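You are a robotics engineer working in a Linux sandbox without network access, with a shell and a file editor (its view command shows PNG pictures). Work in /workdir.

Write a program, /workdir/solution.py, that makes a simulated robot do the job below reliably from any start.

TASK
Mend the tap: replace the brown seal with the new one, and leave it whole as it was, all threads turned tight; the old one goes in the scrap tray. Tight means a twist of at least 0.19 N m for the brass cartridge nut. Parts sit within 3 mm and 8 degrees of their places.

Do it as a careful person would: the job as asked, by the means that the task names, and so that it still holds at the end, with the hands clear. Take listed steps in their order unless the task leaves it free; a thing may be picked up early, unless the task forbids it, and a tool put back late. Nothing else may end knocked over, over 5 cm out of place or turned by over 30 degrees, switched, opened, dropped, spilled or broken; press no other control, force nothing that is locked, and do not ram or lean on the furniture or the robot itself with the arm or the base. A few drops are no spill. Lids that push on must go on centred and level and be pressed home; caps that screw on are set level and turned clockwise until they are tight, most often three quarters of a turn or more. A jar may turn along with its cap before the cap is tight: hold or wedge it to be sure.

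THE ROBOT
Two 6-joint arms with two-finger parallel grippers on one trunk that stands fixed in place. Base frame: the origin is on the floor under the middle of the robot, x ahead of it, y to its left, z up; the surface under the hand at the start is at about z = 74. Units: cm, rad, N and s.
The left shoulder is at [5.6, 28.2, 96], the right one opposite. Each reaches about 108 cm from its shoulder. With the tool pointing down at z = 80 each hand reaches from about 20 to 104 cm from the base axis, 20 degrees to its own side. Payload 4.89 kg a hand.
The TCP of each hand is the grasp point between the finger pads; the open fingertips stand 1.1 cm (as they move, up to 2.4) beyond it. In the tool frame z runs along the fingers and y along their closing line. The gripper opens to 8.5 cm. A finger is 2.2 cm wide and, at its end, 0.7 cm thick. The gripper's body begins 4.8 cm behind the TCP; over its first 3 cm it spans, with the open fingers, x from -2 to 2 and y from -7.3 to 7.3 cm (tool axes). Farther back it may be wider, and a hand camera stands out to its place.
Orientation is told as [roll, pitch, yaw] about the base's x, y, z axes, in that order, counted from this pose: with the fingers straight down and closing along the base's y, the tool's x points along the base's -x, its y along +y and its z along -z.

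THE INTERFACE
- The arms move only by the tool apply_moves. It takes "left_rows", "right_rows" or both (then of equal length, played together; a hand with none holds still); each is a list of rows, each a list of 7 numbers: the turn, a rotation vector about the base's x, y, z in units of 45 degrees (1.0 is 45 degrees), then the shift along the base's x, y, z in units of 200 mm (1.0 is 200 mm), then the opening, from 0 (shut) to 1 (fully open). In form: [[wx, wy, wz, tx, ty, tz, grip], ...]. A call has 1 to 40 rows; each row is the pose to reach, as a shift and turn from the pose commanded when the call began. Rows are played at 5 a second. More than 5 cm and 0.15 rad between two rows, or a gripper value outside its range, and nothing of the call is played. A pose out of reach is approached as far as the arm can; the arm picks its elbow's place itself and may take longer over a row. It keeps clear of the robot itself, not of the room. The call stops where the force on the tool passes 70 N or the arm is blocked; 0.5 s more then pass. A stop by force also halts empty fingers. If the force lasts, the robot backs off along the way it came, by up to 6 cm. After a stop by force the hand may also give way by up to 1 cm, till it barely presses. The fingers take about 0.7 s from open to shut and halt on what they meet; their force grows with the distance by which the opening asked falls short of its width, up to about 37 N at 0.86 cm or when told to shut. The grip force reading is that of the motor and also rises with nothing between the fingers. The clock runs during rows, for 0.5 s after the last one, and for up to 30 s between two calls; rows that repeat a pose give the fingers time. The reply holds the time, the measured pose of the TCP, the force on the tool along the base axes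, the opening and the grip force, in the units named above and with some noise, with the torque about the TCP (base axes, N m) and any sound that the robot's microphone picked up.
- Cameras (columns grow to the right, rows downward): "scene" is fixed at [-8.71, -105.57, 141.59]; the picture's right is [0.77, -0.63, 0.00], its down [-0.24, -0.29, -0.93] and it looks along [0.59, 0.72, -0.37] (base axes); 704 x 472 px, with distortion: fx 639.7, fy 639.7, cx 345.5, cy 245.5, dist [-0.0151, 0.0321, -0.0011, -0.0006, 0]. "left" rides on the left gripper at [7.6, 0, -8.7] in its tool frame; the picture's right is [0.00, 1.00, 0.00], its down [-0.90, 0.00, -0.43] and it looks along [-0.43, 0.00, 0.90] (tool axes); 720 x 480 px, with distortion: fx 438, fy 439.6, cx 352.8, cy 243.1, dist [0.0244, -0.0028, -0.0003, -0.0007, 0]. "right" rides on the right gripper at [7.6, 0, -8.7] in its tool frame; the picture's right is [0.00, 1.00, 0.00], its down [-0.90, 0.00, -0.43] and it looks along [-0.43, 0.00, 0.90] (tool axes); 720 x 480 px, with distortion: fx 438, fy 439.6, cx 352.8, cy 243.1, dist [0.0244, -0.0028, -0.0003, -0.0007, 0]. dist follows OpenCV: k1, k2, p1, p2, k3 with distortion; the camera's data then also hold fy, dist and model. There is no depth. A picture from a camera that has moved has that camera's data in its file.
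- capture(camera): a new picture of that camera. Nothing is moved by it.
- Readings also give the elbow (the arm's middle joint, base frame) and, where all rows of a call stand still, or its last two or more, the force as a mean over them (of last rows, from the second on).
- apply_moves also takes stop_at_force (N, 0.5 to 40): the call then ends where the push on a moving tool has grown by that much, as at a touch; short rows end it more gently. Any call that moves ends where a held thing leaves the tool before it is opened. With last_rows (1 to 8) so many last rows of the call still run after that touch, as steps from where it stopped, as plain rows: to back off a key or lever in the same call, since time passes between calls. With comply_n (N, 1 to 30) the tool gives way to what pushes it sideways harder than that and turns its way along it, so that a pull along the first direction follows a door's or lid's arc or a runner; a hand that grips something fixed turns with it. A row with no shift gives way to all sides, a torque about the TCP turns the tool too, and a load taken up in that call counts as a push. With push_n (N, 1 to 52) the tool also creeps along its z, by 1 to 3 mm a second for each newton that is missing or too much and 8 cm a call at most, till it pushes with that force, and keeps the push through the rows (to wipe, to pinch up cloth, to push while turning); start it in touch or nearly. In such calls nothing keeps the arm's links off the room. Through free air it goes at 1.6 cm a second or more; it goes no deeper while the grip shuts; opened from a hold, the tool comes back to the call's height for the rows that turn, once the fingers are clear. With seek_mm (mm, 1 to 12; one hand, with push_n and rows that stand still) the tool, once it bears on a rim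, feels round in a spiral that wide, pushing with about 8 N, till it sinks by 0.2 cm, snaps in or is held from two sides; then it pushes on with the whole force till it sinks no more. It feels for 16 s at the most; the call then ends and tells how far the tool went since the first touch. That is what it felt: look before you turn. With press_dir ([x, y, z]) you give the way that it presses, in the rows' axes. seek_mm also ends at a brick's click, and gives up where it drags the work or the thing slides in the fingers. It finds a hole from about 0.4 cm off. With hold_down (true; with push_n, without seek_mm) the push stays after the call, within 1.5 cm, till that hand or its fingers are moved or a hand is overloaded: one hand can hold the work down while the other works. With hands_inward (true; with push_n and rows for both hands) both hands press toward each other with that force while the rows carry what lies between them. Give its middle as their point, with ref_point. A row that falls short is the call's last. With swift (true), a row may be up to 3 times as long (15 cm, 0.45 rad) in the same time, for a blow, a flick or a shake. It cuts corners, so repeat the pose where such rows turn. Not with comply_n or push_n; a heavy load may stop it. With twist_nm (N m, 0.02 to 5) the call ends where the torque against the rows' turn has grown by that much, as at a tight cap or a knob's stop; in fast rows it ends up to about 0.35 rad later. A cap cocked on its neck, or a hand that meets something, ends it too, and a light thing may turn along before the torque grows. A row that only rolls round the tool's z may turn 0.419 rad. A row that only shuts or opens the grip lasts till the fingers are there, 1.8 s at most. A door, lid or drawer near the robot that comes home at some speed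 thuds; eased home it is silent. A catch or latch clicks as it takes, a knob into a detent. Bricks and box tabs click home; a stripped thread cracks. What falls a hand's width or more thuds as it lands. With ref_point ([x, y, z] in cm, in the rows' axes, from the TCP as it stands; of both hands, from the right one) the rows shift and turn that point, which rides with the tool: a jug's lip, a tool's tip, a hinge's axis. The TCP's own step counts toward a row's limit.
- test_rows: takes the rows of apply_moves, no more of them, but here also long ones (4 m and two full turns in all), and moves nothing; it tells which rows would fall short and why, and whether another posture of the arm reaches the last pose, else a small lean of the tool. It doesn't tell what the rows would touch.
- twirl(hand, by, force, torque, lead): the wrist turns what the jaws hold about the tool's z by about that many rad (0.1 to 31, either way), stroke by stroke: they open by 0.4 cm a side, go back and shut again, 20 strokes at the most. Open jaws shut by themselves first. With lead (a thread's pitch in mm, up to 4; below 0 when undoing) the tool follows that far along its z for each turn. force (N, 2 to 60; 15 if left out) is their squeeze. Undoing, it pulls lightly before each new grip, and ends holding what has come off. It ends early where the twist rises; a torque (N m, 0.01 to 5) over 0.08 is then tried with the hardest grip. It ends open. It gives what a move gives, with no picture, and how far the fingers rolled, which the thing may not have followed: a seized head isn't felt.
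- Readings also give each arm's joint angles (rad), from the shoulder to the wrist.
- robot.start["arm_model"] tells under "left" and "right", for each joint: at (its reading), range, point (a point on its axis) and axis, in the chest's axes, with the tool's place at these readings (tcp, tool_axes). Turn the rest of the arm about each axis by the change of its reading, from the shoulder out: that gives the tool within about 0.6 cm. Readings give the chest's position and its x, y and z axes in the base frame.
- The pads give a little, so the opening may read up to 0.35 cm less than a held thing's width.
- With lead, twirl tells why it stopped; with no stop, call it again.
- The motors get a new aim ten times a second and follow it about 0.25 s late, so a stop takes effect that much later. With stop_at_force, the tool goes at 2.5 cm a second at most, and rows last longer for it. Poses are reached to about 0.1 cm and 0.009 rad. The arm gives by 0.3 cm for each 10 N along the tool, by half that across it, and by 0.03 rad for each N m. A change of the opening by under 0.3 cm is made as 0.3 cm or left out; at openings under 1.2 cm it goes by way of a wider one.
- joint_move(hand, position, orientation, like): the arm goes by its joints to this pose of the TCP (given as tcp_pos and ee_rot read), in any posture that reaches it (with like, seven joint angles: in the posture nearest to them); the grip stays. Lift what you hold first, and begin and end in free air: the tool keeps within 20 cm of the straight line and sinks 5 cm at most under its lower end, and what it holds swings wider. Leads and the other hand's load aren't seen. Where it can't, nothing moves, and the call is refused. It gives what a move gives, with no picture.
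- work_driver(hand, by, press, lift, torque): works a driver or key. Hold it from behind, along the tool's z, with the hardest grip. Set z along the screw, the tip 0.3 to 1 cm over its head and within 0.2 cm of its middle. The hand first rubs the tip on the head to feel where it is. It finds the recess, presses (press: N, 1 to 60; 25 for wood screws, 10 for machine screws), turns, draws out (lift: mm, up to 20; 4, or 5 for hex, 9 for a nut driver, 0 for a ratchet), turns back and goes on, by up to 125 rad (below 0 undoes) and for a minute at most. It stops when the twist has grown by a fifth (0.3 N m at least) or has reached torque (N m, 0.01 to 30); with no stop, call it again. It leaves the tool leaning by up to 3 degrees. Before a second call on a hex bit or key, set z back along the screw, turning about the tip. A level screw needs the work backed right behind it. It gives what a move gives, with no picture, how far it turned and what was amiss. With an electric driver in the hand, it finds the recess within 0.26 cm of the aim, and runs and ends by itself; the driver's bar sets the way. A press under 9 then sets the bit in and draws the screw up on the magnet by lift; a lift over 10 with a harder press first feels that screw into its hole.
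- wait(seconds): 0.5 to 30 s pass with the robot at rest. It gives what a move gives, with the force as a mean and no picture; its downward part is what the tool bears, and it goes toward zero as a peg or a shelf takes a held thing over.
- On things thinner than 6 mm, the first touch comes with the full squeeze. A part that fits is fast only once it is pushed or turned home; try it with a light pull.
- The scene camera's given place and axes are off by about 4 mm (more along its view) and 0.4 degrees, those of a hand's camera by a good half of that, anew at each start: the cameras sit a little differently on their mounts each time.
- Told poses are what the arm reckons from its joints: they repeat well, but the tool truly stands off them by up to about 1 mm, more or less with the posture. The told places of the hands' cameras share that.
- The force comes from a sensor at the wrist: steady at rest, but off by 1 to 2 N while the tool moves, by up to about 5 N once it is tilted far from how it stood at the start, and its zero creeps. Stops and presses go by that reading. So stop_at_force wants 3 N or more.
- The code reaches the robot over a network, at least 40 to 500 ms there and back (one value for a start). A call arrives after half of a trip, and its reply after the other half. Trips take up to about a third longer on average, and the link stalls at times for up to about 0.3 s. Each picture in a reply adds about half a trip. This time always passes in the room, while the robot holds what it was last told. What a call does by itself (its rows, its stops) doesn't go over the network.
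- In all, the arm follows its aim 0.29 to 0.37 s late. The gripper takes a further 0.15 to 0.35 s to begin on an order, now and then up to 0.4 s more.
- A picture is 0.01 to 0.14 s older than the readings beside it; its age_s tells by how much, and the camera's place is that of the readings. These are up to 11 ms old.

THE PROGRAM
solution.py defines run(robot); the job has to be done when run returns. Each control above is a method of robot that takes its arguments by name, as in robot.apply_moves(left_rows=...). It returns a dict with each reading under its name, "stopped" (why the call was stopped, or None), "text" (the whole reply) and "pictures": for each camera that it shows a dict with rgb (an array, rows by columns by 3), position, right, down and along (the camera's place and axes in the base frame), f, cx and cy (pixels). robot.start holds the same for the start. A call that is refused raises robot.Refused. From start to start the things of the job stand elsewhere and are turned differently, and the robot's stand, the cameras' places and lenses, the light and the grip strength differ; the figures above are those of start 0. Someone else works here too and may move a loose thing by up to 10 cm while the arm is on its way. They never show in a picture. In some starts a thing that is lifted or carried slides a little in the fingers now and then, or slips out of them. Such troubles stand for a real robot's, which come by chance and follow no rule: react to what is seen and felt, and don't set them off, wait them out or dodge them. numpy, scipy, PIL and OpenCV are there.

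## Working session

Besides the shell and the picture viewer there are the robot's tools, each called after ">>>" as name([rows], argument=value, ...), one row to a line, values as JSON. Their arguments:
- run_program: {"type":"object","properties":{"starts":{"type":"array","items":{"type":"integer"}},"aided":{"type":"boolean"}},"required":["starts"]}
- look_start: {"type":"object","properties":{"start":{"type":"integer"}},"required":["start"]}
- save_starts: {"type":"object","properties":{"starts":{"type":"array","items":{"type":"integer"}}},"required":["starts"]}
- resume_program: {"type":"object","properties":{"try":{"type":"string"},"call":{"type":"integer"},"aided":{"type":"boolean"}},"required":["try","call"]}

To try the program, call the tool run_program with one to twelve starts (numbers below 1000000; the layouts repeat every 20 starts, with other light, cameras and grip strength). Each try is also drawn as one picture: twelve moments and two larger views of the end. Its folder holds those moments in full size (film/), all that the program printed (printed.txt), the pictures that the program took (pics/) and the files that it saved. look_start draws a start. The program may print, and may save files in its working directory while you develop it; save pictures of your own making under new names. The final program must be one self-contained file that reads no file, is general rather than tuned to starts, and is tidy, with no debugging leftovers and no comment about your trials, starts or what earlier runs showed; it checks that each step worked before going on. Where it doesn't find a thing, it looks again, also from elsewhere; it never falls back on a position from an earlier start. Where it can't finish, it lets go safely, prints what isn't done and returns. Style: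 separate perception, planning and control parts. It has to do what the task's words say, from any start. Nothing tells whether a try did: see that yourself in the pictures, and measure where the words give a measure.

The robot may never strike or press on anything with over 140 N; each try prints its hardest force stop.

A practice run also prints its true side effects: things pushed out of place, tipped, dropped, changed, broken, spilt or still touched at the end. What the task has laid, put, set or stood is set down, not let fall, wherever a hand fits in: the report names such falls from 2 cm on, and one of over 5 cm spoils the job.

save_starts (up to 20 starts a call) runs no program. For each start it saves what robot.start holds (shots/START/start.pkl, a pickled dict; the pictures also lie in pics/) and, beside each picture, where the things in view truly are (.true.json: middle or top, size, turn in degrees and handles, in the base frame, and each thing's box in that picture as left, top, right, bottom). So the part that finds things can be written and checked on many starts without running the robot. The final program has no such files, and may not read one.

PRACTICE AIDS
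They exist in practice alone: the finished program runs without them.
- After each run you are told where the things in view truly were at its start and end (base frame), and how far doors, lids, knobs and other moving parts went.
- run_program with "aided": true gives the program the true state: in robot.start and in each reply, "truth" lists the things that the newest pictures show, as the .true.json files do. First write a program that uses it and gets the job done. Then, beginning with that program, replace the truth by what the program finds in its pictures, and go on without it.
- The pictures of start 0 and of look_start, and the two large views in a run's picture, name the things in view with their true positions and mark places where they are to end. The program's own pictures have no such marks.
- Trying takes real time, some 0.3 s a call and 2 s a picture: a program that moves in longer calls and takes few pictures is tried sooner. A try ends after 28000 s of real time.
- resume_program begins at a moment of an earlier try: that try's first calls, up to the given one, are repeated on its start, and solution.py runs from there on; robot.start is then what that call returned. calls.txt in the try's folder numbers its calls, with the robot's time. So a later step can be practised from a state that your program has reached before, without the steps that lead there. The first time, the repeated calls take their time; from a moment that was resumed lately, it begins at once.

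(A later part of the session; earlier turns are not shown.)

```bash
            view = arm.look(bench.solids(thing))
            guess = detect(view, thing.pattern, TABLE + (0 if thing in BOXES else 0.5), spot + (4, 0), 24)
            within_bench = np.all(np.abs(guess.xy - bench.tap + (10, 0)) < (34, 44))
            if guess.score > 0.35 and within_bench and (place := self.look_closely(thing, guess)):
                return place
        bench.places.pop(thing, None)
        return None

    # ---------------------------------------------------------------- handling

    def reach_for(self, arm, hold, place):
        """Brings the open fingers round a thing."""
        tcp, angles = hold.hand_pose(place.xy, place.level, place.heading)
        arm.travel(tcp + [0, 0, 4.5], angles, hold.opening, within=0.07)
        arm.touch_down(tcp[2], 6.0, 0.5)

    def lay_down(self, arm, hold, place):
        tcp, angles = hold.hand_pose(place.xy, place.level, place.heading)
        arm.travel(tcp + [0, 0, 5.0], angles)
        arm.touch_down(tcp[2] - 1.0, 4.0, 0.3)
        arm.set_fingers(hold.opening)
        arm.rise(6.0)

    def park(self, arm, part, hold):
        self.bench.places.pop(part, None)
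        slot = free_slot(self.bench, arm.shoulder, part, hold)
        self.lay_down(arm, hold, slot)
        self.bench.places[part] = slot

    def pick_anyhow(self, thing, place):
        arm = self.arm_for(place.xy)
        hold = any_hold(self.bench, arm.shoulder, thing, place)
        self.reach_for(arm, hold, place)
        arm.take(hold.grip)
        return arm, hold

    def tidy(self, part, place):
        """Moves a part from where it has come to lie to a free slot."""
        arm, hold = self.pick_anyhow(part, place)
        self.park(arm, part, hold)

    def lower(self, arm, seat):
        """Lowers a held part over the column till the TCP is at `seat`, feeling its way past rims."""
        unloaded, centre, pecks = arm.force.copy(), arm.tcp[:2].copy(), iter(PECKS)
        for _ in range(25):
            arm.touch_down(seat - 0.7, 4.0)
            if arm.tcp[2] < seat + 0.3:
                return True
            arm.rise(-0.2, settle=2)
            push = arm.force - unloaded
            if push[2] > 2.5 and arm.tcp[2] < seat + SLIDE:
                return True
            if np.linalg.norm(push[:2]) > 1.5:
                arm.shift([*push[:2] * 0.025, 0.1])
            elif push[2] > 2.5:
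                offset = next(pecks, None)
                if offset is None:
                    break
                arm.rise(0.6)
                arm.shift([*centre + offset - arm.tcp[:2], 0])
        return False

    # ---------------------------------------------------------------- the nut

    def grip_nut(self, yaw, lift):
        arm = self.right
        arm.set_fingers(NUT.grips[0].width + 1.3)
        arm.roll(yaw - arm.angles[0])
        arm.move([*self.bench.tap, NUT.seat + NUT.grips[0].height + lift], (yaw, 0, 0))
        arm.take(NUT.grips[0])

    def feel_axis(self):
        """The fingers centre the hand on the fixed nut, along their closing line."""
        for yaw, axis in ((0.0, 1), (-np.pi / 2, 0)):
            self.grip_nut(yaw, 0.0)
            self.bench.tap[axis] = self.right.tcp[axis]

    def unscrew(self):
        """Undoes the nut till it comes away with a light pull; ends holding it."""
        arm, turned = self.right, 0.0
        for stroke in range(10):
            self.grip_nut(STROKE[0], min(turned, THREAD) * LEAD)
            if stroke == 0:
                arm.roll(0.3, step=0.04)
            arm.rise(0.12)
            arm.roll(STROKE[1] - arm.angles[0])
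            turned += STROKE[1] - STROKE[0]
            if turned > THREAD + 0.8:
                arm.rise(1.0, step=0.2, stop_at_force=6)
                if not arm.stopped:
                    return
        raise Failure("the nut does not come off")

    def screw_down(self):
        """Turns the nut till it is tight; tells whether it went all the way down its thread."""
        arm, turned = self.right, 0.0
        for _ in range(12):
            self.grip_nut(STROKE[1], max(THREAD - turned, 0) * LEAD)
            arm.rise(-0.15)
            turned -= arm.roll(STROKE[0] - STROKE[1], twist_nm=0.15)
            if not arm.stopped:
                continue
            self.grip_nut(STROKE[1] - 1, max(THREAD - turned, 0) * LEAD)
            unloaded, firm = arm.torque[2], 0
            for _ in range(20):
                turned -= arm.roll(-0.05, step=0.025)
                twist = arm.torque[2] - unloaded
                firm = firm + 1 if twist > 0.7 * TIGHT else 0
                if twist > TIGHT or firm > 4:
                    return turned > THREAD - 2.0
        raise Failure("the nut does not get tight")

    # ---------------------------------------------------------------- stripping and building

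    def lift_off(self, part):
        """Takes a part off the tap and lays it on the bench."""
        bench = self.bench
        place, hold = bench.seat_of(part), Hold(part.grips[0])
        if part.arm and (seen := self.see_on_tap(part, place.heading)).score > SURE:
            place = replace(place, heading=seen.heading)
        arm = self.use(self.right)
        self.reach_for(arm, hold, place)
        if part is NUT:
            if NUT not in bench.headings:
                self.feel_axis()
                bench.headings[NUT] = np.pi
            self.unscrew()
        else:
            arm.take(hold.grip)
            arm.rise(2.0, step=0.3)
        bench.places.pop(part, None)
        arm.move([*arm.tcp[:2], SAFE], step=1.5)
        self.park(arm, part, hold)

    def take_off(self, part):
        try:
            self.lift_off(part)
        except Slipped as slip:
            print(f"{part.name}: {slip}; looking for it")
            self.bench.places.pop(part, None)
            place = self.find(part)
            if place is None:
                raise
            self.tidy(part, place)

    def pick_for_fitting(self, part):
        """Takes a part off the bench so that its place in the hand is known."""
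        bench = self.bench
        for _ in range(TRIES):
            place = self.find(part)
            if place is None:
                self.lift_off(part)
            elif (hold := fitting_hold(bench, self.right.shoulder, part, place)) is None:
                self.tidy(part, place)
            else:
                break
        else:
            raise Failure(f"there is no way to take the {part.name}")
        arm, centre = self.use(self.right), place.xy
        if part.arm:
            self.reach_for(arm, hold, place)
        else:
            self.reach_for(arm, hold, replace(place, heading=1.5 * np.pi))
            arm.take(hold.grip)
            centre = arm.tcp[:2]
            arm.set_fingers(hold.opening)
            arm.roll(-arm.angles[0])
        arm.take(hold.grip)
        bench.places.pop(part)
        return Hold(replace(hold.grip, reach=(arm.tcp[:2] - centre) @ arm.axes[:2, 0], height=arm.tcp[2] - TABLE))

    def press_lever_home(self):
        arm = self.right
        arm.move([*self.bench.tap, SAFE])
        arm.set_fingers(0.0)
        arm.touch_down(TAP_TOP + 1.5, 4.0, 0.25)
        for _ in range(12):
            arm.rise(-0.2, settle=2)
            if "snap" in arm.heard or arm.force[2] > 32:
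                break
        arm.move([*arm.tcp[:2], SAFE])

    def put_on(self, part):
        """Fits a part from the bench to its seat on the tap."""
        bench = self.bench
        hold, arm, seat = self.pick_for_fitting(part), self.right, bench.seat_of(part)
        tcp, angles = hold.hand_pose(seat.xy, seat.level, seat.heading)
        arm.travel([*tcp[:2], SAFE], angles, within=0.05)
        rests_at = tcp[2] + {NUT: THREAD * LEAD + 0.15, LEVER: 0.15}.get(part, 0.0)
        if not self.lower(arm, rests_at):
            arm.move([*arm.tcp[:2], SAFE], step=1.5)
            self.park(arm, part, hold)
            raise Setback("it does not go on")
        if part is NUT and not self.screw_down():
            self.lift_off(part)
            raise Setback("it got tight too early")
        arm.set_fingers(hold.opening)
        arm.move([*arm.tcp[:2], SAFE])
        if part is LEVER:
            self.press_lever_home()
        if part.arm and not self.sits_right(part):
            self.take_off(part)
            raise Setback("it does not sit as it did")
        if part is SPOUT:
            bench.places[part] = seat

    def sits_right(self, part):
        seat = self.bench.seat_of(part)
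        seen = self.see_on_tap(part, seat.heading)
        centred = part is SPOUT or distance(seen.xy, seat.xy) < 0.3
        return seen.score > 0.3 and centred and abs(wrap(seen.heading - seat.heading)) < 0.08

    # ---------------------------------------------------------------- the seals

    @staticmethod
    def seal_tcp(xy, z, angles, in_hand):
        """Where the TCP is when a seal, at `in_hand` (x, z) in the tool frame, has its middle at xy, z."""
        return np.array([*xy, z]) - tool_axes(*angles) @ [in_hand[0], 0, in_hand[1]]

    def grip_seal_on_tap(self, arm, yaw):
        angles, middle = (yaw, LEAN, 0), OLD_SEAL.seat + OLD_SEAL.height / 2
        tcp = self.seal_tcp(self.bench.tap, middle, angles, (0.6, 0.7))
        arm.travel([*tcp[:2], SAFE], angles, 7.5, within=0.07)
        arm.touch_down(tcp[2], 5.0, 0.5)
        arm.set_fingers(OLD_SEAL.grips[0].close_to)
        if abs(arm.width - OLD_SEAL.grips[0].width) > 0.3:
            arm.set_fingers(7.5)
            arm.move([*arm.tcp[:2], SAFE], step=1.5)
            return False
        return True

    def strip_old_seal(self):
        """Draws the old seal up the column with the left hand, and lays it in the tray."""
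        tray = self.find(SCRAP_TRAY)
        if tray is None:
            raise Failure("the scrap tray is nowhere to be seen")
        arm = self.use(self.left)
        if not self.grip_seal_on_tap(arm, np.pi / 2):
            raise Slipped("the fingers did not find it")
        arm.rise(7.5, step=0.5, stop_at_force=8)
        arm.move([*arm.tcp[:2], SAFE - 1])
        arm.take(OLD_SEAL.grips[0])
        angles = (np.pi / 2, 0.7, 0)
        tcp = self.seal_tcp(tray.xy - (0, 1), TRAY_FLOOR + 5, angles, (-0.1, 1.4))
        arm.travel(tcp, angles)
        arm.load = None
        arm.touch_down(tcp[2] - 5.5, 3.5, 0.3)
        arm.set_fingers(6.3)
        arm.rise(8.0)
        self.bench.places[OLD_SEAL] = replace(tray, level=TRAY_FLOOR)

    def scrap_old_seal(self):
        bench = self.bench
        try:
            self.strip_old_seal()
        except Slipped as slip:
            print(f"old seal: {slip}; looking for it")
        for _ in range(TRIES):
            tray, place = self.find(SCRAP_TRAY), self.find(OLD_SEAL)
            if tray is None or place is None:
                raise Setback("it is not on the bench")
            if bench.lies_in(SCRAP_TRAY, place.xy, OLD_SEAL.radius):
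                return
            try:
                arm, hold = self.pick_anyhow(OLD_SEAL, place)
                if distance(tray.xy, arm.shoulder) > REACH:
                    self.park(arm, replace(OLD_SEAL, slot=(-14, 30)), hold)
                    continue
                self.lay_down(arm, hold, replace(tray, level=TRAY_FLOOR, heading=-hold.turn))
                bench.places[OLD_SEAL] = replace(tray, level=TRAY_FLOOR)
            except Slipped as slip:
                print(f"old seal: {slip}; looking for it")
        raise Failure("the old seal does not get into the tray")

    def pick_new_seal(self):
        """Takes the new seal from its rest with a leaning hand; False if it is not on the bench."""
        bench = self.bench
        for _ in range(TRIES):
            rest = self.find(SEAL_REST)
            if rest is None:
                raise Failure("the seal's rest is nowhere to be seen")
            bench.places.setdefault(NEW_SEAL, replace(rest, level=RAIL_TOP))
            seal = self.find(NEW_SEAL)
            if seal is None:
                return False
            yaw = max(wrap(rest.heading + np.array([0, np.pi])), key=lambda way: toward(way) @ (rest.xy - bench.tap))
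            if distance(seal.xy, rest.xy) < 1.5:
                break
            arm, hold = self.pick_anyhow(NEW_SEAL, seal)
            self.lay_down(arm, hold, replace(rest, level=RAIL_TOP, heading=yaw - hold.turn))
            bench.places.pop(NEW_SEAL)
        else:
            raise Failure("the new seal does not get on its rest")
        arm, angles = self.use(self.right), (yaw, LEAN, 0)
        tcp = self.seal_tcp(seal.xy, RAIL_TOP + 0.38, angles, (-0.33, 1.53))
        arm.travel(tcp + [0, 0, 4.5], angles, 7.0, within=0.07)
        arm.touch_down(tcp[2], 4.0)
        arm.take(NEW_SEAL.grips[0])
        arm.rise(1.5, step=0.3)
        bench.places.pop(NEW_SEAL)
        return True

    def fit_new_seal(self):
        arm, tap, angles = self.right, self.bench.tap, (-np.pi / 2, LEAN, 0)
        if self.pick_new_seal():
            tcp = self.seal_tcp(tap, CARTRIDGE_HEIGHT + 3.0, angles, (-0.33, 1.53))
            arm.travel([*tcp[:2], SAFE], angles)
            arm.move(tcp, within=0.05)
            arm.rise(-2.6, step=1.3, settle=4)  # briskly over the cartridge, which springs the seal round again
            view, level = arm.look(), CARTRIDGE_HEIGHT + 0.2
            ring, cartridge = detect(view, BLACK_RING, level, tap, 1.5), detect(view, CARTRIDGE_TOP, CARTRIDGE_HEIGHT, tap, 1.5)
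            if min(ring.score, cartridge.score) > 0.3:
                arm.shift([*cartridge.xy - ring.xy, 0])
            seat = self.seal_tcp(tap, NEW_SEAL.seat + NEW_SEAL.height / 2, angles, (-0.28, 1.38))[2]
            seated = self.lower(arm, seat) and abs(arm.width - NEW_SEAL.grips[0].width) < 0.3
            arm.set_fingers(6.5)
            arm.move([*arm.tcp[:2], SAFE])
            if not seated:
                raise Setback("it did not go down the column")
        elif self.grip_seal_on_tap(self.use(arm), angles[0]):
            arm.set_fingers(6.5)
            arm.move([*arm.tcp[:2], SAFE])
        else:
            raise Setback("it is neither on the bench nor on its seat")

    # ---------------------------------------------------------------- the whole job

    def steps(self):
        yield "find the tap", self.find_tap, ()
        for part in STACK:
            yield f"take off the {part.name}", self.take_off, (part,)
            if part is LEVER:
                yield "note how the spout stands", self.note_spout, ()
        yield "put the old seal in the scrap tray", self.scrap_old_seal, ()
        yield "fit the new seal", self.fit_new_seal, ()
        for part in reversed(STACK):
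            yield f"put the {part.name} back", self.put_on, (part,)

    def let_go(self):
        """Sets down whatever a hand still holds, and takes both hands out of the way."""
        for arm in (self.right, self.left):
            try:
                if arm.load:
                    arm.load = None
                    arm.touch_down(TABLE + 2.0, 4.0)
                if arm.tcp[2] < SAFE:
                    arm.set_fingers(min(arm.width + 1.5, OPEN))
                arm.retreat()
            except Setback as setback:
                print(f"the {arm.side} hand stays where it is: {setback}")


def run(robot):
    mender = Mender(robot)
    steps = list(mender.steps())
    for index, (_, step, arguments) in enumerate(steps):
        try:
            mender.persist(step, *arguments)
        except (Failure, robot.Refused) as failure:
            print(f"Stopped: {failure}. Not done: {'; '.join(name for name, _, _ in steps[index:])}.")
            break
    else:
        print("The tap is mended and the old seal lies in the scrap tray.")
    mender.let_go()
E
cat > dev/wrap.py <<'E'


# ---- dev logging wrapper
import pickle as _pk, builtins as _b, inspect as _in
_f=open('log.txt','w'); _LOG=[]; _ST={'truth':[], 'watch':None, 'ctx':''}
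def _w(*a): _f.write(' '.join(map(str,a))+'\n'); _f.flush()
def print(*a): _w('PRINT',*a); _b.print(*a)
_N={'lever':('tap lever',3.3),'dome':('chrome dome',0),'nut':('cartridge nut',0),'bearing ring':('bearing',0),'spout':('spout',4.65),'old seal':('brown seal',0),'new seal':('new seal',0),'scrap tray':('scrap tray',0),'seal rest':('seal rest',0)}
def _true(name):
    T=[t for t in _ST['truth'] if _N[name][0] in t['name'] and 'centre' in t]
    if not T: return None
    t=T[0]; az=np.radians(t['yaw']-90); return t,np.array(t['centre'])-_N[name][1]*np.r_[toward(az),0],az
def _stack(): return '>'.join(f.function for f in _in.stack(0)[::-1] if f.function in Mender.__dict__ and f.function not in('persist','use'))
class _Proxy:
    def __init__(s,r): s.r=r; s.start=r.start; s.Refused=r.Refused; s.n=0
    def __getattr__(s,name):
        def call(**k):
            r=getattr(s.r,name)(**k); s.n+=1; _ST['truth']=r.get('truth',[])
            side='left' if 'left_rows' in k or k.get('camera')=='left' or k.get('hand')=='left' else 'right'
            if name=='capture':
                p=dict(r['pictures'][k['camera']]); p.pop('rgb'); a=_ST[side]
                _LOG.append(dict(tag=f"{_ST['watch']} {_stack().split('>')[-1]}",cam=side,pic=p,truth=_ST['truth'],pos=a.tcp,rot=a.axes,width=a.width)); _pk.dump(_LOG,open('log.pkl','wb'))
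                _w(s.n,'LOOK',_stack()); return r
            if side+'_tcp_pos' not in r: _w(s.n,name,r.get('text','')[:300]); return r
            t=_true(_ST['watch']) if _ST['watch'] else None; tt=''
            if t: tt=f"{t[1].round(2).tolist()} T{t[0]['tilt']} Y{np.degrees(wrap(t[2])):.0f} in{(tool_axes(*r[side+'_ee_rot'][::-1]).T@(t[1]-r[side+'_tcp_pos'])).round(2).tolist()}"
            heard=' '.join(l for l in r.get('text','').split('\n') if 'heard' in l)
            _w(s.n,side[0].upper(),_stack().split('>')[-1],r['time_s'],f"p{r[side+'_tcp_pos']} e{np.round(r[side+'_ee_rot'],2).tolist()} f{r[side+'_force']} tz{r[side+'_torque'][2]} a{k.get(side+'_rows',[[0]])[-1][-1]*8.5:.1f} w{r[side+'_grip_width']} g{r[side+'_grip_force']}",tt,(r.get('stopped') or '').replace('stopped in row','SR').replace(f'({side} hand): the','')[:50],heard)
            return r
        return call
_detect=detect
def detect(view,pattern,level,centre,reach):
    s=_detect(view,pattern,level,centre,reach); e=''
    nm=[t.name for t in (*STACK,OLD_SEAL,NEW_SEAL,SCRAP_TRAY,SEAL_REST) if t.pattern is pattern]
    t=_true(nm[0]) if nm else None
    if t:
        a=_ST['left' if distance(view.camera['position'],_ST['left'].tcp)<15 else 'right']
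        e=f"err{(a.corrected(s).xy-t[1][:2]).round(2).tolist()} {np.degrees(wrap(2*(s.heading-t[2]))/2):.1f} T{t[0]['tilt']} z{t[0]['centre'][2]}"
    _w('  SEE',nm[0] if nm else [k for k,v in globals().items() if v is pattern],f'{s.xy.round(2).tolist()} L{level:.1f} h{np.degrees(s.heading):.1f} score {s.score:.2f}',e); return s
_persist=Mender.persist
def _p(self,step,*a):
    _ST.update(left=self.left,right=self.right,watch=a[0].name if a else {'scrap_old_seal':'old seal','fit_new_seal':'new seal','note_spout':'spout'}.get(step.__name__,'lever'))
    _w('STEP',step.__name__,_ST['watch']); r=_persist(self,step,*a)
    if step.__name__=='find_tap' or (a and a[0] is NUT): _w('AXIS',self.bench.tap.round(2),self.right.bias.round(2),{k.name:round(np.degrees(v),1) for k,v in self.bench.headings.items()})
    return r
Mender.persist=_p
_run=run
def run(robot): _run(_Proxy(robot))
E
cat > dev/mk.sh <<'E'
#!/bin/bash
# mk.sh [extra dev files]: dev build with logging; mk.sh final: clean build
cd /workdir; cat src/[a-z]_*.py > solution.py
[ "$1" = final ] || cat dev/wrap.py "$@" >> solution.py
python -m pyflakes solution.py 2>/dev/null; python -c "import ast;ast.parse(open('solution.py').read())"; wc -l solution.py
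E
chmod +x dev/mk.sh; dev/mk.sh; python -c "
import pickle
s=pickle.load(open('/workdir/shots/0/start.pkl','rb')); print([k for k in s]); print(s['arm_model']['left']['point'][0],s['arm_model']['left']['axis'][0],s['arm_model']['left']['range'])"
```

```text
1075 solution.py
['stopped', 'text', 'time_s', 'left_tcp_pos', 'left_ee_rot', 'left_force', 'left_torque', 'left_grip_width', 'left_grip_force', 'left_joint angles', 'left_elbow', 'right_tcp_pos', 'right_ee_rot', 'right_force', 'right_torque', 'right_grip_width', 'right_grip_force', 'right_joint angles', 'right_elbow', 'chest position', 'chest axes', 'pictures', 'arm_model']
[6.0, 42.0, 0.0] [0.0, 0.0, -1.0] [[-2.96706, 2.96706], [-1.65806, 1.95477], [0.0, 0.0], [0.03491, 2.86234], [-1.15192, 4.76475], [-2.96706, 2.96706], [-3.05433, 3.05433]]
```

>>> run_program(starts=[3], aided=true)

```text
start 3: the program ran to its end; ended at 917 s after 405 calls; force stops 0; side effects: none; picture: runs/038_start3/film.png
truly, at the start (base frame, cm): new seal middle [53.5, -27.1, 75.7], turned -123.0 degrees; chrome spout middle [60.0, 2.6, 81.0], turned -140.0 degrees; white bearing ring middle [63.0, -1.0, 83.2], turned -90.0 degrees; chrome dome middle [63.0, -1.0, 85.4], turned -90.0 degrees; tap lever middle [59.7, -1.0, 88.7], turned -90.0 degrees; brown seal middle [63.0, -1.0, 79.0], turned -90.0 degrees; scrap tray top [66.0, 29.0, 74.4], turned -90.0 degrees; seal rest middle [53.5, -27.1, 74.7], turned -123.0 degrees; scrap tray middle [66.0, 29.0, 75.2], turned -90.0 degrees; tap leaflet middle [88.0, -25.1, 87.3], turned -80.0 degrees
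truly, at the end (base frame, cm): new seal middle [63.0, -1.0, 79.0], turned -90.0 degrees; chrome spout middle [60.1, 2.6, 81.0], turned -141.0 degrees; white bearing ring middle [63.0, -1.0, 83.2], turned -91.0 degrees; chrome dome middle [63.1, -1.0, 85.3], turned -83.0 degrees; tap lever middle [59.7, -1.0, 88.7], turned -89.0 degrees; brown seal middle [66.2, 28.0, 74.7], turned -90.0 degrees; scrap tray top [66.0, 29.0, 74.4], turned -90.0 degrees; flow meter middle [56.2, 55.9, 79.3], turned -90.0 degrees; flow meter middle [56.2, 62.5, 79.3], turned -90.0 degrees; flow meter middle [56.2, 69.1, 79.3], turned -90.0 degrees; brass air vent middle [62.6, 55.9, 79.1], turned -90.0 degrees; brass air vent middle [62.6, 62.5, 79.1], turned -90.0 degrees; flow meter middle [62.6, 69.1, 79.3], turned -90.0 degrees; parts block middle [62.5, 62.5, 75.3], turned -90.0 degrees; dial thermometer middle [69.2, 58.5, 77.8], turned -90.0 degrees
The tap is mended and the old seal lies in the scrap tray.
```

```bash
cd /workdir; grep -E "STEP|SEE|AXIS|PRINT" runs/038_start3/log.txt; grep -nE "screw_down|press_lever| lower " runs/038_start3/log.txt | cut -c1-220
```

```text
STEP find_tap lever
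  SEE ['PLATE'] [62.23, -2.15] L75.2 h-167.1 score 0.52 
  SEE lever [62.8, -0.7] L87.5 h-179.9 score 0.80 err[-0.2, 0.3] 0.1 T0 z88.7
  SEE lever [63.1, -0.62] L87.5 h179.3 score 0.79 err[0.1, 0.38] -0.7 T0 z88.7
  SEE lever [62.93, -0.97] L87.5 h179.9 score 0.72 err[-0.07, 0.03] -0.1 T0 z88.7
  SEE scrap tray [66.04, 28.99] L74.0 h-90.4 score 0.89 err[0.13, 0.17] 89.6 T0 z75.2
  SEE seal rest [53.15, -26.75] L74.0 h-122.0 score 0.75 err[-0.27, 0.53] -89.0 T0 z74.7
AXIS [63.02 -0.79] [0.18 0.09] {'lever': np.float64(179.6)}
STEP take_off lever
  SEE lever [62.9, -0.69] L87.5 h179.8 score 0.86 err[0.08, 0.22] -0.2 T0 z88.7
STEP note_spout spout
STEP take_off dome
STEP take_off nut
AXIS [62.98 -0.92] [0.18 0.09] {'lever': np.float64(179.6), 'spout': np.float64(129.6), 'nut': np.float64(180.0)}
STEP take_off bearing ring
STEP take_off spout
STEP scrap_old_seal old seal
  SEE scrap tray [66.25, 28.84] L74.0 h-90.1 score 0.99 err[0.25, -0.16] 89.9 T0 z75.2
  SEE scrap tray [66.25, 28.81] L74.0 h-89.9 score 0.99 err[0.25, -0.19] -89.9 T0 z75.2
  SEE old seal [66.34, 27.81] L74.4 h-156.6 score 0.82 err[0.14, -0.19] 23.4 T0 z74.7
  SEE old seal [66.4, 27.75] L74.4 h-172.5 score 0.84 err[0.2, -0.25] 7.5 T0 z74.7
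STEP fit_new_seal new seal
  SEE seal rest [53.38, -26.85] L74.0 h-123.2 score 0.76 err[0.05, 0.17] 89.8 T0 z74.7
  SEE new seal [53.37, -26.79] L75.4 h-180.0 score 1.00 err[0.05, 0.22] 33.0 T0 z75.7
  SEE new seal [63.07, -1.16] L87.7 h-174.9 score 0.98 err[-0.02, 0.03] 5.1 T3 z87.9
  SEE ['CARTRIDGE_TOP'] [63.08, -0.78] L87.5 h-173.8 score 0.91 
STEP put_on spout
  SEE spout [50.99, 9.35] L74.0 h129.3 score 0.93 err[0.0, 0.18] 0.3 T1 z75.7
  SEE spout [51.02, 9.38] L74.0 h129.6 score 0.92 err[-0.02, 0.15] -0.4 T1 z75.7
  SEE spout [51.01, 9.36] L74.0 h129.4 score 0.92 err[-0.04, 0.13] -0.6 T1 z75.7
STEP put_on bearing ring
  SEE bearing ring [49.82, -1.6] L74.0 h-176.0 score 0.99 err[-0.01, 0.21] 4.0 T0 z74.3
STEP put_on nut
  SEE nut [38.73, 7.31] L74.0 h-161.8 score 0.89 err[-0.09, 0.22] 29.2 T0 z75.5
AXIS [62.98 -0.92] [0.18 0.09] {'lever': np.float64(179.6), 'spout': np.float64(129.6), 'nut': np.float64(180.0)}
STEP put_on dome
  SEE dome [34.8, 18.41] L74.0 h-105.7 score 0.67 err[-0.02, 0.13] 73.3 T0 z75.8
  SEE dome [34.75, 18.26] L74.0 h-162.1 score 0.68 err[-0.07, 0.17] 15.9 T0 z75.8
  SEE dome [34.72, 18.27] L74.0 h-62.1 score 0.69 err[-0.1, 0.18] -61.1 T0 z75.8
  SEE dome [34.76, 18.21] L74.0 h-153.8 score 0.68 err[-0.06, 0.12] 25.2 T0 z75.8
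  SEE dome [34.85, 18.25] L74.0 h-167.6 score 0.69 err[-0.08, 0.16] 7.4 T0 z75.8
  SEE dome [34.81, 18.25] L74.0 h-166.0 score 0.65 err[-0.11, 0.17] 7.0 T0 z75.8
STEP put_on lever
  SEE lever [38.85, -3.56] L74.0 h179.9 score 0.99 err[0.02, 0.25] -0.1 T0 z75.3
  SEE lever [38.84, -3.69] L74.0 h-179.5 score 0.99 err[0.01, 0.16] -0.5 T0 z75.3
  SEE lever [38.73, -3.74] L74.0 h179.8 score 0.99 err[0.01, 0.27] -0.2 T0 z75.3
  SEE lever [62.89, -0.65] L87.5 h-179.5 score 0.88 err[0.07, 0.21] -0.5 T0 z88.7
PRINT The tap is mended and the old seal lies in the scrap tray.
197:171 R lower 401.0 p[62.99, -1.58, 80.13] e[-0.0, 0.9, -1.58] f[-0.6, 0.4, 2.2] tz-0.12 a3.2 w5.28 g37.1 [63.0, -1.0, 79.0] T0 Y-180 in[-0.53, 0.01, 1.16] SR 25  force on the tool changed by as much as was 
240:210 R lower 490.1 p[59.8, 2.98, 82.56] e[0.0, -0.0, -0.88] f[-0.9, -0.1, -0.9] tz-0.01 a0.0 w2.59 g37.1 [63.03, -1.01, 81.0] T2 Y129 in[-5.13, -0.05, 1.59] SR 34  force on the tool changed by as much as was 
262:230 R lower 535.6 p[62.99, -0.94, 85.02] e[-0.0, -0.0, 0.0] f[-0.6, -0.4, 1.9] tz0.01 a0.0 w5.18 g36.6 [63.0, -1.0, 83.1] T0 Y-180 in[-0.0, -0.05, 1.92] SR 28  force on the tool changed by as much as was 
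281:247 R lower 576.4 p[62.99, -0.9, 87.26] e[0.0, 0.0, 0.0] f[0.1, -0.5, 1.1] tz-0.01 a0.0 w4.93 g36.4 [63.0, -1.0, 85.7] T0 Y169 in[-0.02, -0.1, 1.56] SR 22  force on the tool changed by as much as was 
286:252 R screw_down 586.1 p[63.0, -0.92, 87.14] e[-0.0, -0.0, 2.65] f[-0.4, -0.1, 2.5] tz-0.02 a0.0 w4.86 g36.7 [63.0, -1.0, 85.6] T0 Y169 in[0.04, 0.07, 1.54]  
287:253 R screw_down 589.6 p[63.0, -0.88, 87.02] e[-0.0, 0.0, -1.95] f[0.6, -0.6, 0.2] tz0.01 a0.0 w4.86 g37.2 [63.0, -1.0, 85.5] T0 Y-95 in[-0.11, 0.05, 1.52]  
292:258 R screw_down 600.2 p[63.01, -0.92, 87.04] e[-0.0, 0.0, 2.65] f[-0.7, -0.4, 4.3] tz-0.03 a0.0 w4.93 g36.3 [63.0, -1.0, 85.5] T0 Y-95 in[0.03, 0.08, 1.54]  
293:259 R screw_down 603.7 p[62.99, -0.9, 86.94] e[-0.0, 0.0, -1.95] f[1.7, 2.7, 2.9] tz0.02 a0.0 w4.93 g35.7 [63.0, -1.0, 85.4] T0 Y2 in[-0.1, 0.05, 1.54]  
298:264 R screw_down 614.8 p[62.98, -0.91, 86.94] e[0.0, 0.0, 2.66] f[-0.9, 0.5, 4.3] tz0.0 a0.0 w4.86 g36.9 [63.0, -1.0, 85.4] T0 Y2 in[0.06, 0.07, 1.54]  
299:265 R screw_down 618.3 p[62.97, -0.91, 86.85] e[-0.0, 0.0, -1.95] f[-0.9, 0.0, 2.7] tz0.01 a0.0 w4.86 g36.6 [63.0, -1.0, 85.3] T0 Y98 in[-0.08, 0.06, 1.55]  
304:270 R screw_down 629.0 p[62.96, -0.91, 86.77] e[0.0, -0.0, 2.65] f[0.0, -0.7, 3.0] tz-0.04 a0.0 w4.93 g36.5 [63.0, -1.0, 85.3] T0 Y98 in[0.08, 0.06, 1.47]  
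305:271 R screw_down 632.5 p[62.96, -0.94, 86.69] e[0.0, 0.0, -1.95] f[0.7, -0.8, 1.7] tz-0.01 a0.0 w4.93 g36.3 [63.0, -1.0, 85.2] T0 Y-166 in[-0.05, 0.06, 1.49]  
310:276 R screw_down 642.7 p[62.96, -0.92, 86.69] e[-0.0, 0.0, 2.65] f[-1.4, -0.1, 3.9] tz-0.04 a0.0 w4.93 g36.3 [63.0, -1.0, 85.2] T0 Y-166 in[0.07, 0.06, 1.49]  
311:277 R screw_down 646.2 p[62.97, -0.91, 86.55] e[-0.0, 0.0, -1.94] f[0.3, -0.9, 1.4] tz0.01 a0.0 w4.93 g36.3 [63.0, -1.0, 85.1] T0 Y-69 in[-0.07, 0.06, 1.45]  
316:282 R screw_down 656.2 p[63.02, -0.94, 86.6] e[-0.0, -0.0, 2.65] f[-1.3, -0.3, 3.2] tz0.01 a0.0 w4.86 g36.4 [63.0, -1.0, 85.1] T0 Y-69 in[0.02, 0.07, 1.5]  
317:283 R screw_down 659.1 p[63.02, -0.95, 86.47] e[0.0, 0.01, -0.78] f[0.9, -0.9, -0.1] tz-0.05 a0.0 w4.86 g36.1 [63.0, -1.0, 85.0] T0 Y118 in[-0.03, -0.05, 1.47] SR 11  torque grew by the amount asked; the comman 
322:288 R screw_down 668.7 p[62.98, -0.88, 86.57] e[0.0, -0.0, 1.6] f[-0.7, -0.3, 1.5] tz-0.05 a0.0 w4.93 g36.0 [63.0, -1.0, 85.0] T0 Y117 in[0.13, -0.02, 1.57]  
323:289 R screw_down 670.2 p[62.98, -0.88, 86.57] e[0.0, -0.0, 1.56] f[-1.6, -1.3, 2.1] tz-0.01 a0.0 w4.93 g36.5 [63.0, -1.0, 85.0] T0 Y114 in[0.12, -0.02, 1.57]  
324:290 R screw_down 671.7 p[62.98, -0.88, 86.57] e[0.0, -0.0, 1.5] f[0.1, -0.6, 1.5] tz0.01 a0.0 w4.93 g36.3 [63.0, -1.0, 85.0] T0 Y111 in[0.12, -0.03, 1.57]  
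325:291 R screw_down 673.3 p[62.99, -0.88, 86.57] e[0.0, -0.0, 1.45] f[0.8, 0.3, 0.3] tz0.0 a0.0 w4.93 g36.3 [63.0, -1.0, 85.0] T0 Y108 in[0.12, -0.02, 1.57]  
326:292 R screw_down 674.8 p[62.99, -0.88, 86.56] e[0.0, -0.0, 1.4] f[0.8, 0.6, 0.1] tz-0.05 a0.0 w4.93 g36.6 [63.0, -1.0, 85.0] T0 Y106 in[0.12, -0.03, 1.56]  
327:293 R screw_down 676.3 p[62.99, -0.88, 86.56] e[0.0, -0.0, 1.37] f[0.6, -0.1, 0.0] tz0.42 a0.0 w4.93 g36.4 [63.0, -1.0, 85.0] T0 Y103 in[0.12, -0.03, 1.56]  
398:356 R lower 816.4 p[63.02, -0.85, 86.58] e[-0.0, 0.0, -0.0] f[0.2, 0.6, 0.3] tz-0.01 a0.0 w5.57 g36.2 [63.1, -1.0, 85.4] T0 Y-173 in[-0.08, -0.14, 1.18] SR 24  force on the tool changed by as much as was 
434:388 R lower 884.8 p[63.03, -0.9, 90.2] e[-0.0, 0.01, -0.0] f[-0.5, 0.6, 0.9] tz-0.01 a0.0 w4.42 g36.5 [63.0, -0.94, 88.9] T0 Y-179 in[0.02, -0.04, 1.3] SR 15  force on the tool changed by as much as was 
437:391 R press_lever_home 889.7 p[62.97, -0.89, 95.02] e[-0.0, 0.0, -0.01] f[0.3, -0.4, 0.2] tz-0.02 a6.4 w6.43 g0.0 [63.0, -0.94, 88.8] T0 Y-179 in[-0.05, -0.04, 6.22]  
438:392 R press_lever_home 892.2 p[62.98, -0.9, 95.02] e[-0.0, 0.0, -0.01] f[0.4, -0.4, 0.0] tz-0.01 a0.0 w0.0 g29.5 [63.0, -0.94, 88.8] T0 Y-179 in[-0.03, -0.03, 6.22]  
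439:393 R press_lever_home 895.6 p[63.02, -0.92, 92.56] e[-0.0, 0.0, -0.01] f[0.2, 0.2, 2.0] tz0.0 a0.0 w0.0 g26.9 [63.0, -0.94, 88.9] T0 Y-179 in[0.01, -0.02, 3.66] SR 13  force on the tool changed by as much as was 
440:394 R press_lever_home 897.1 p[63.02, -0.91, 92.56] e[-0.0, 0.0, -0.01] f[0.0, -0.1, 5.1] tz0.01 a0.0 w0.0 g26.9 [63.0, -0.94, 88.9] T0 Y-179 in[0.01, -0.03, 3.66]  
441:395 R press_lever_home 898.7 p[63.04, -0.9, 92.55] e[-0.0, 0.0, -0.01] f[-0.7, -0.4, 9.0] tz0.0 a0.0 w0.0 g26.8 [63.0, -0.94, 88.8] T0 Y-179 in[0.04, -0.04, 3.75]  
442:396 R press_lever_home 900.2 p[63.07, -0.88, 92.54] e[-0.0, 0.0, -0.01] f[-1.2, -0.6, 12.9] tz0.0 a0.0 w0.0 g27.5 [63.0, -0.94, 88.8] T0 Y-179 in[0.07, -0.06, 3.74]  
443:397 R press_lever_home 901.7 p[63.09, -0.86, 92.53] e[-0.0, 0.0, -0.01] f[-2.4, -1.7, 17.0] tz0.02 a0.0 w0.0 g26.7 [63.0, -0.94, 88.8] T0 Y-179 in[0.09, -0.08, 3.73]  
444:398 R press_lever_home 903.2 p[63.1, -0.85, 92.52] e[-0.0, 0.0, -0.01] f[-3.4, -2.1, 21.0] tz0.02 a0.0 w0.0 g26.3 [63.1, -0.94, 88.8] T1 Y-179 in[-0.0, -0.08, 3.72]  
445:399 R press_lever_home 904.7 p[63.07, -0.88, 92.43] e[-0.0, 0.0, -0.01] f[-3.6, -3.0, 22.9] tz0.01 a0.0 w0.0 g26.9 [63.0, -0.94, 88.7] T0 Y-179 in[0.07, -0.06, 3.73]  heard: snap
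446:400 R press_lever_home 906.1 p[63.08, -0.89, 93.93] e[-0.0, 0.0, -0.01] f[1.1, 0.6, -0.1] tz-0.04 a0.0 w0.0 g29.3 [63.0, -0.94, 88.7] T0 Y-179 in[0.07, -0.04, 5.23]  
447:401 R press_lever_home 907.4 p[63.08, -0.87, 94.98] e[-0.0, 0.0, -0.0] f[-0.1, 0.3, -0.6] tz-0.02 a0.0 w0.0 g29.3 [63.0, -0.94, 88.7] T0 Y-179 in[0.07, -0.06, 6.28]  
```

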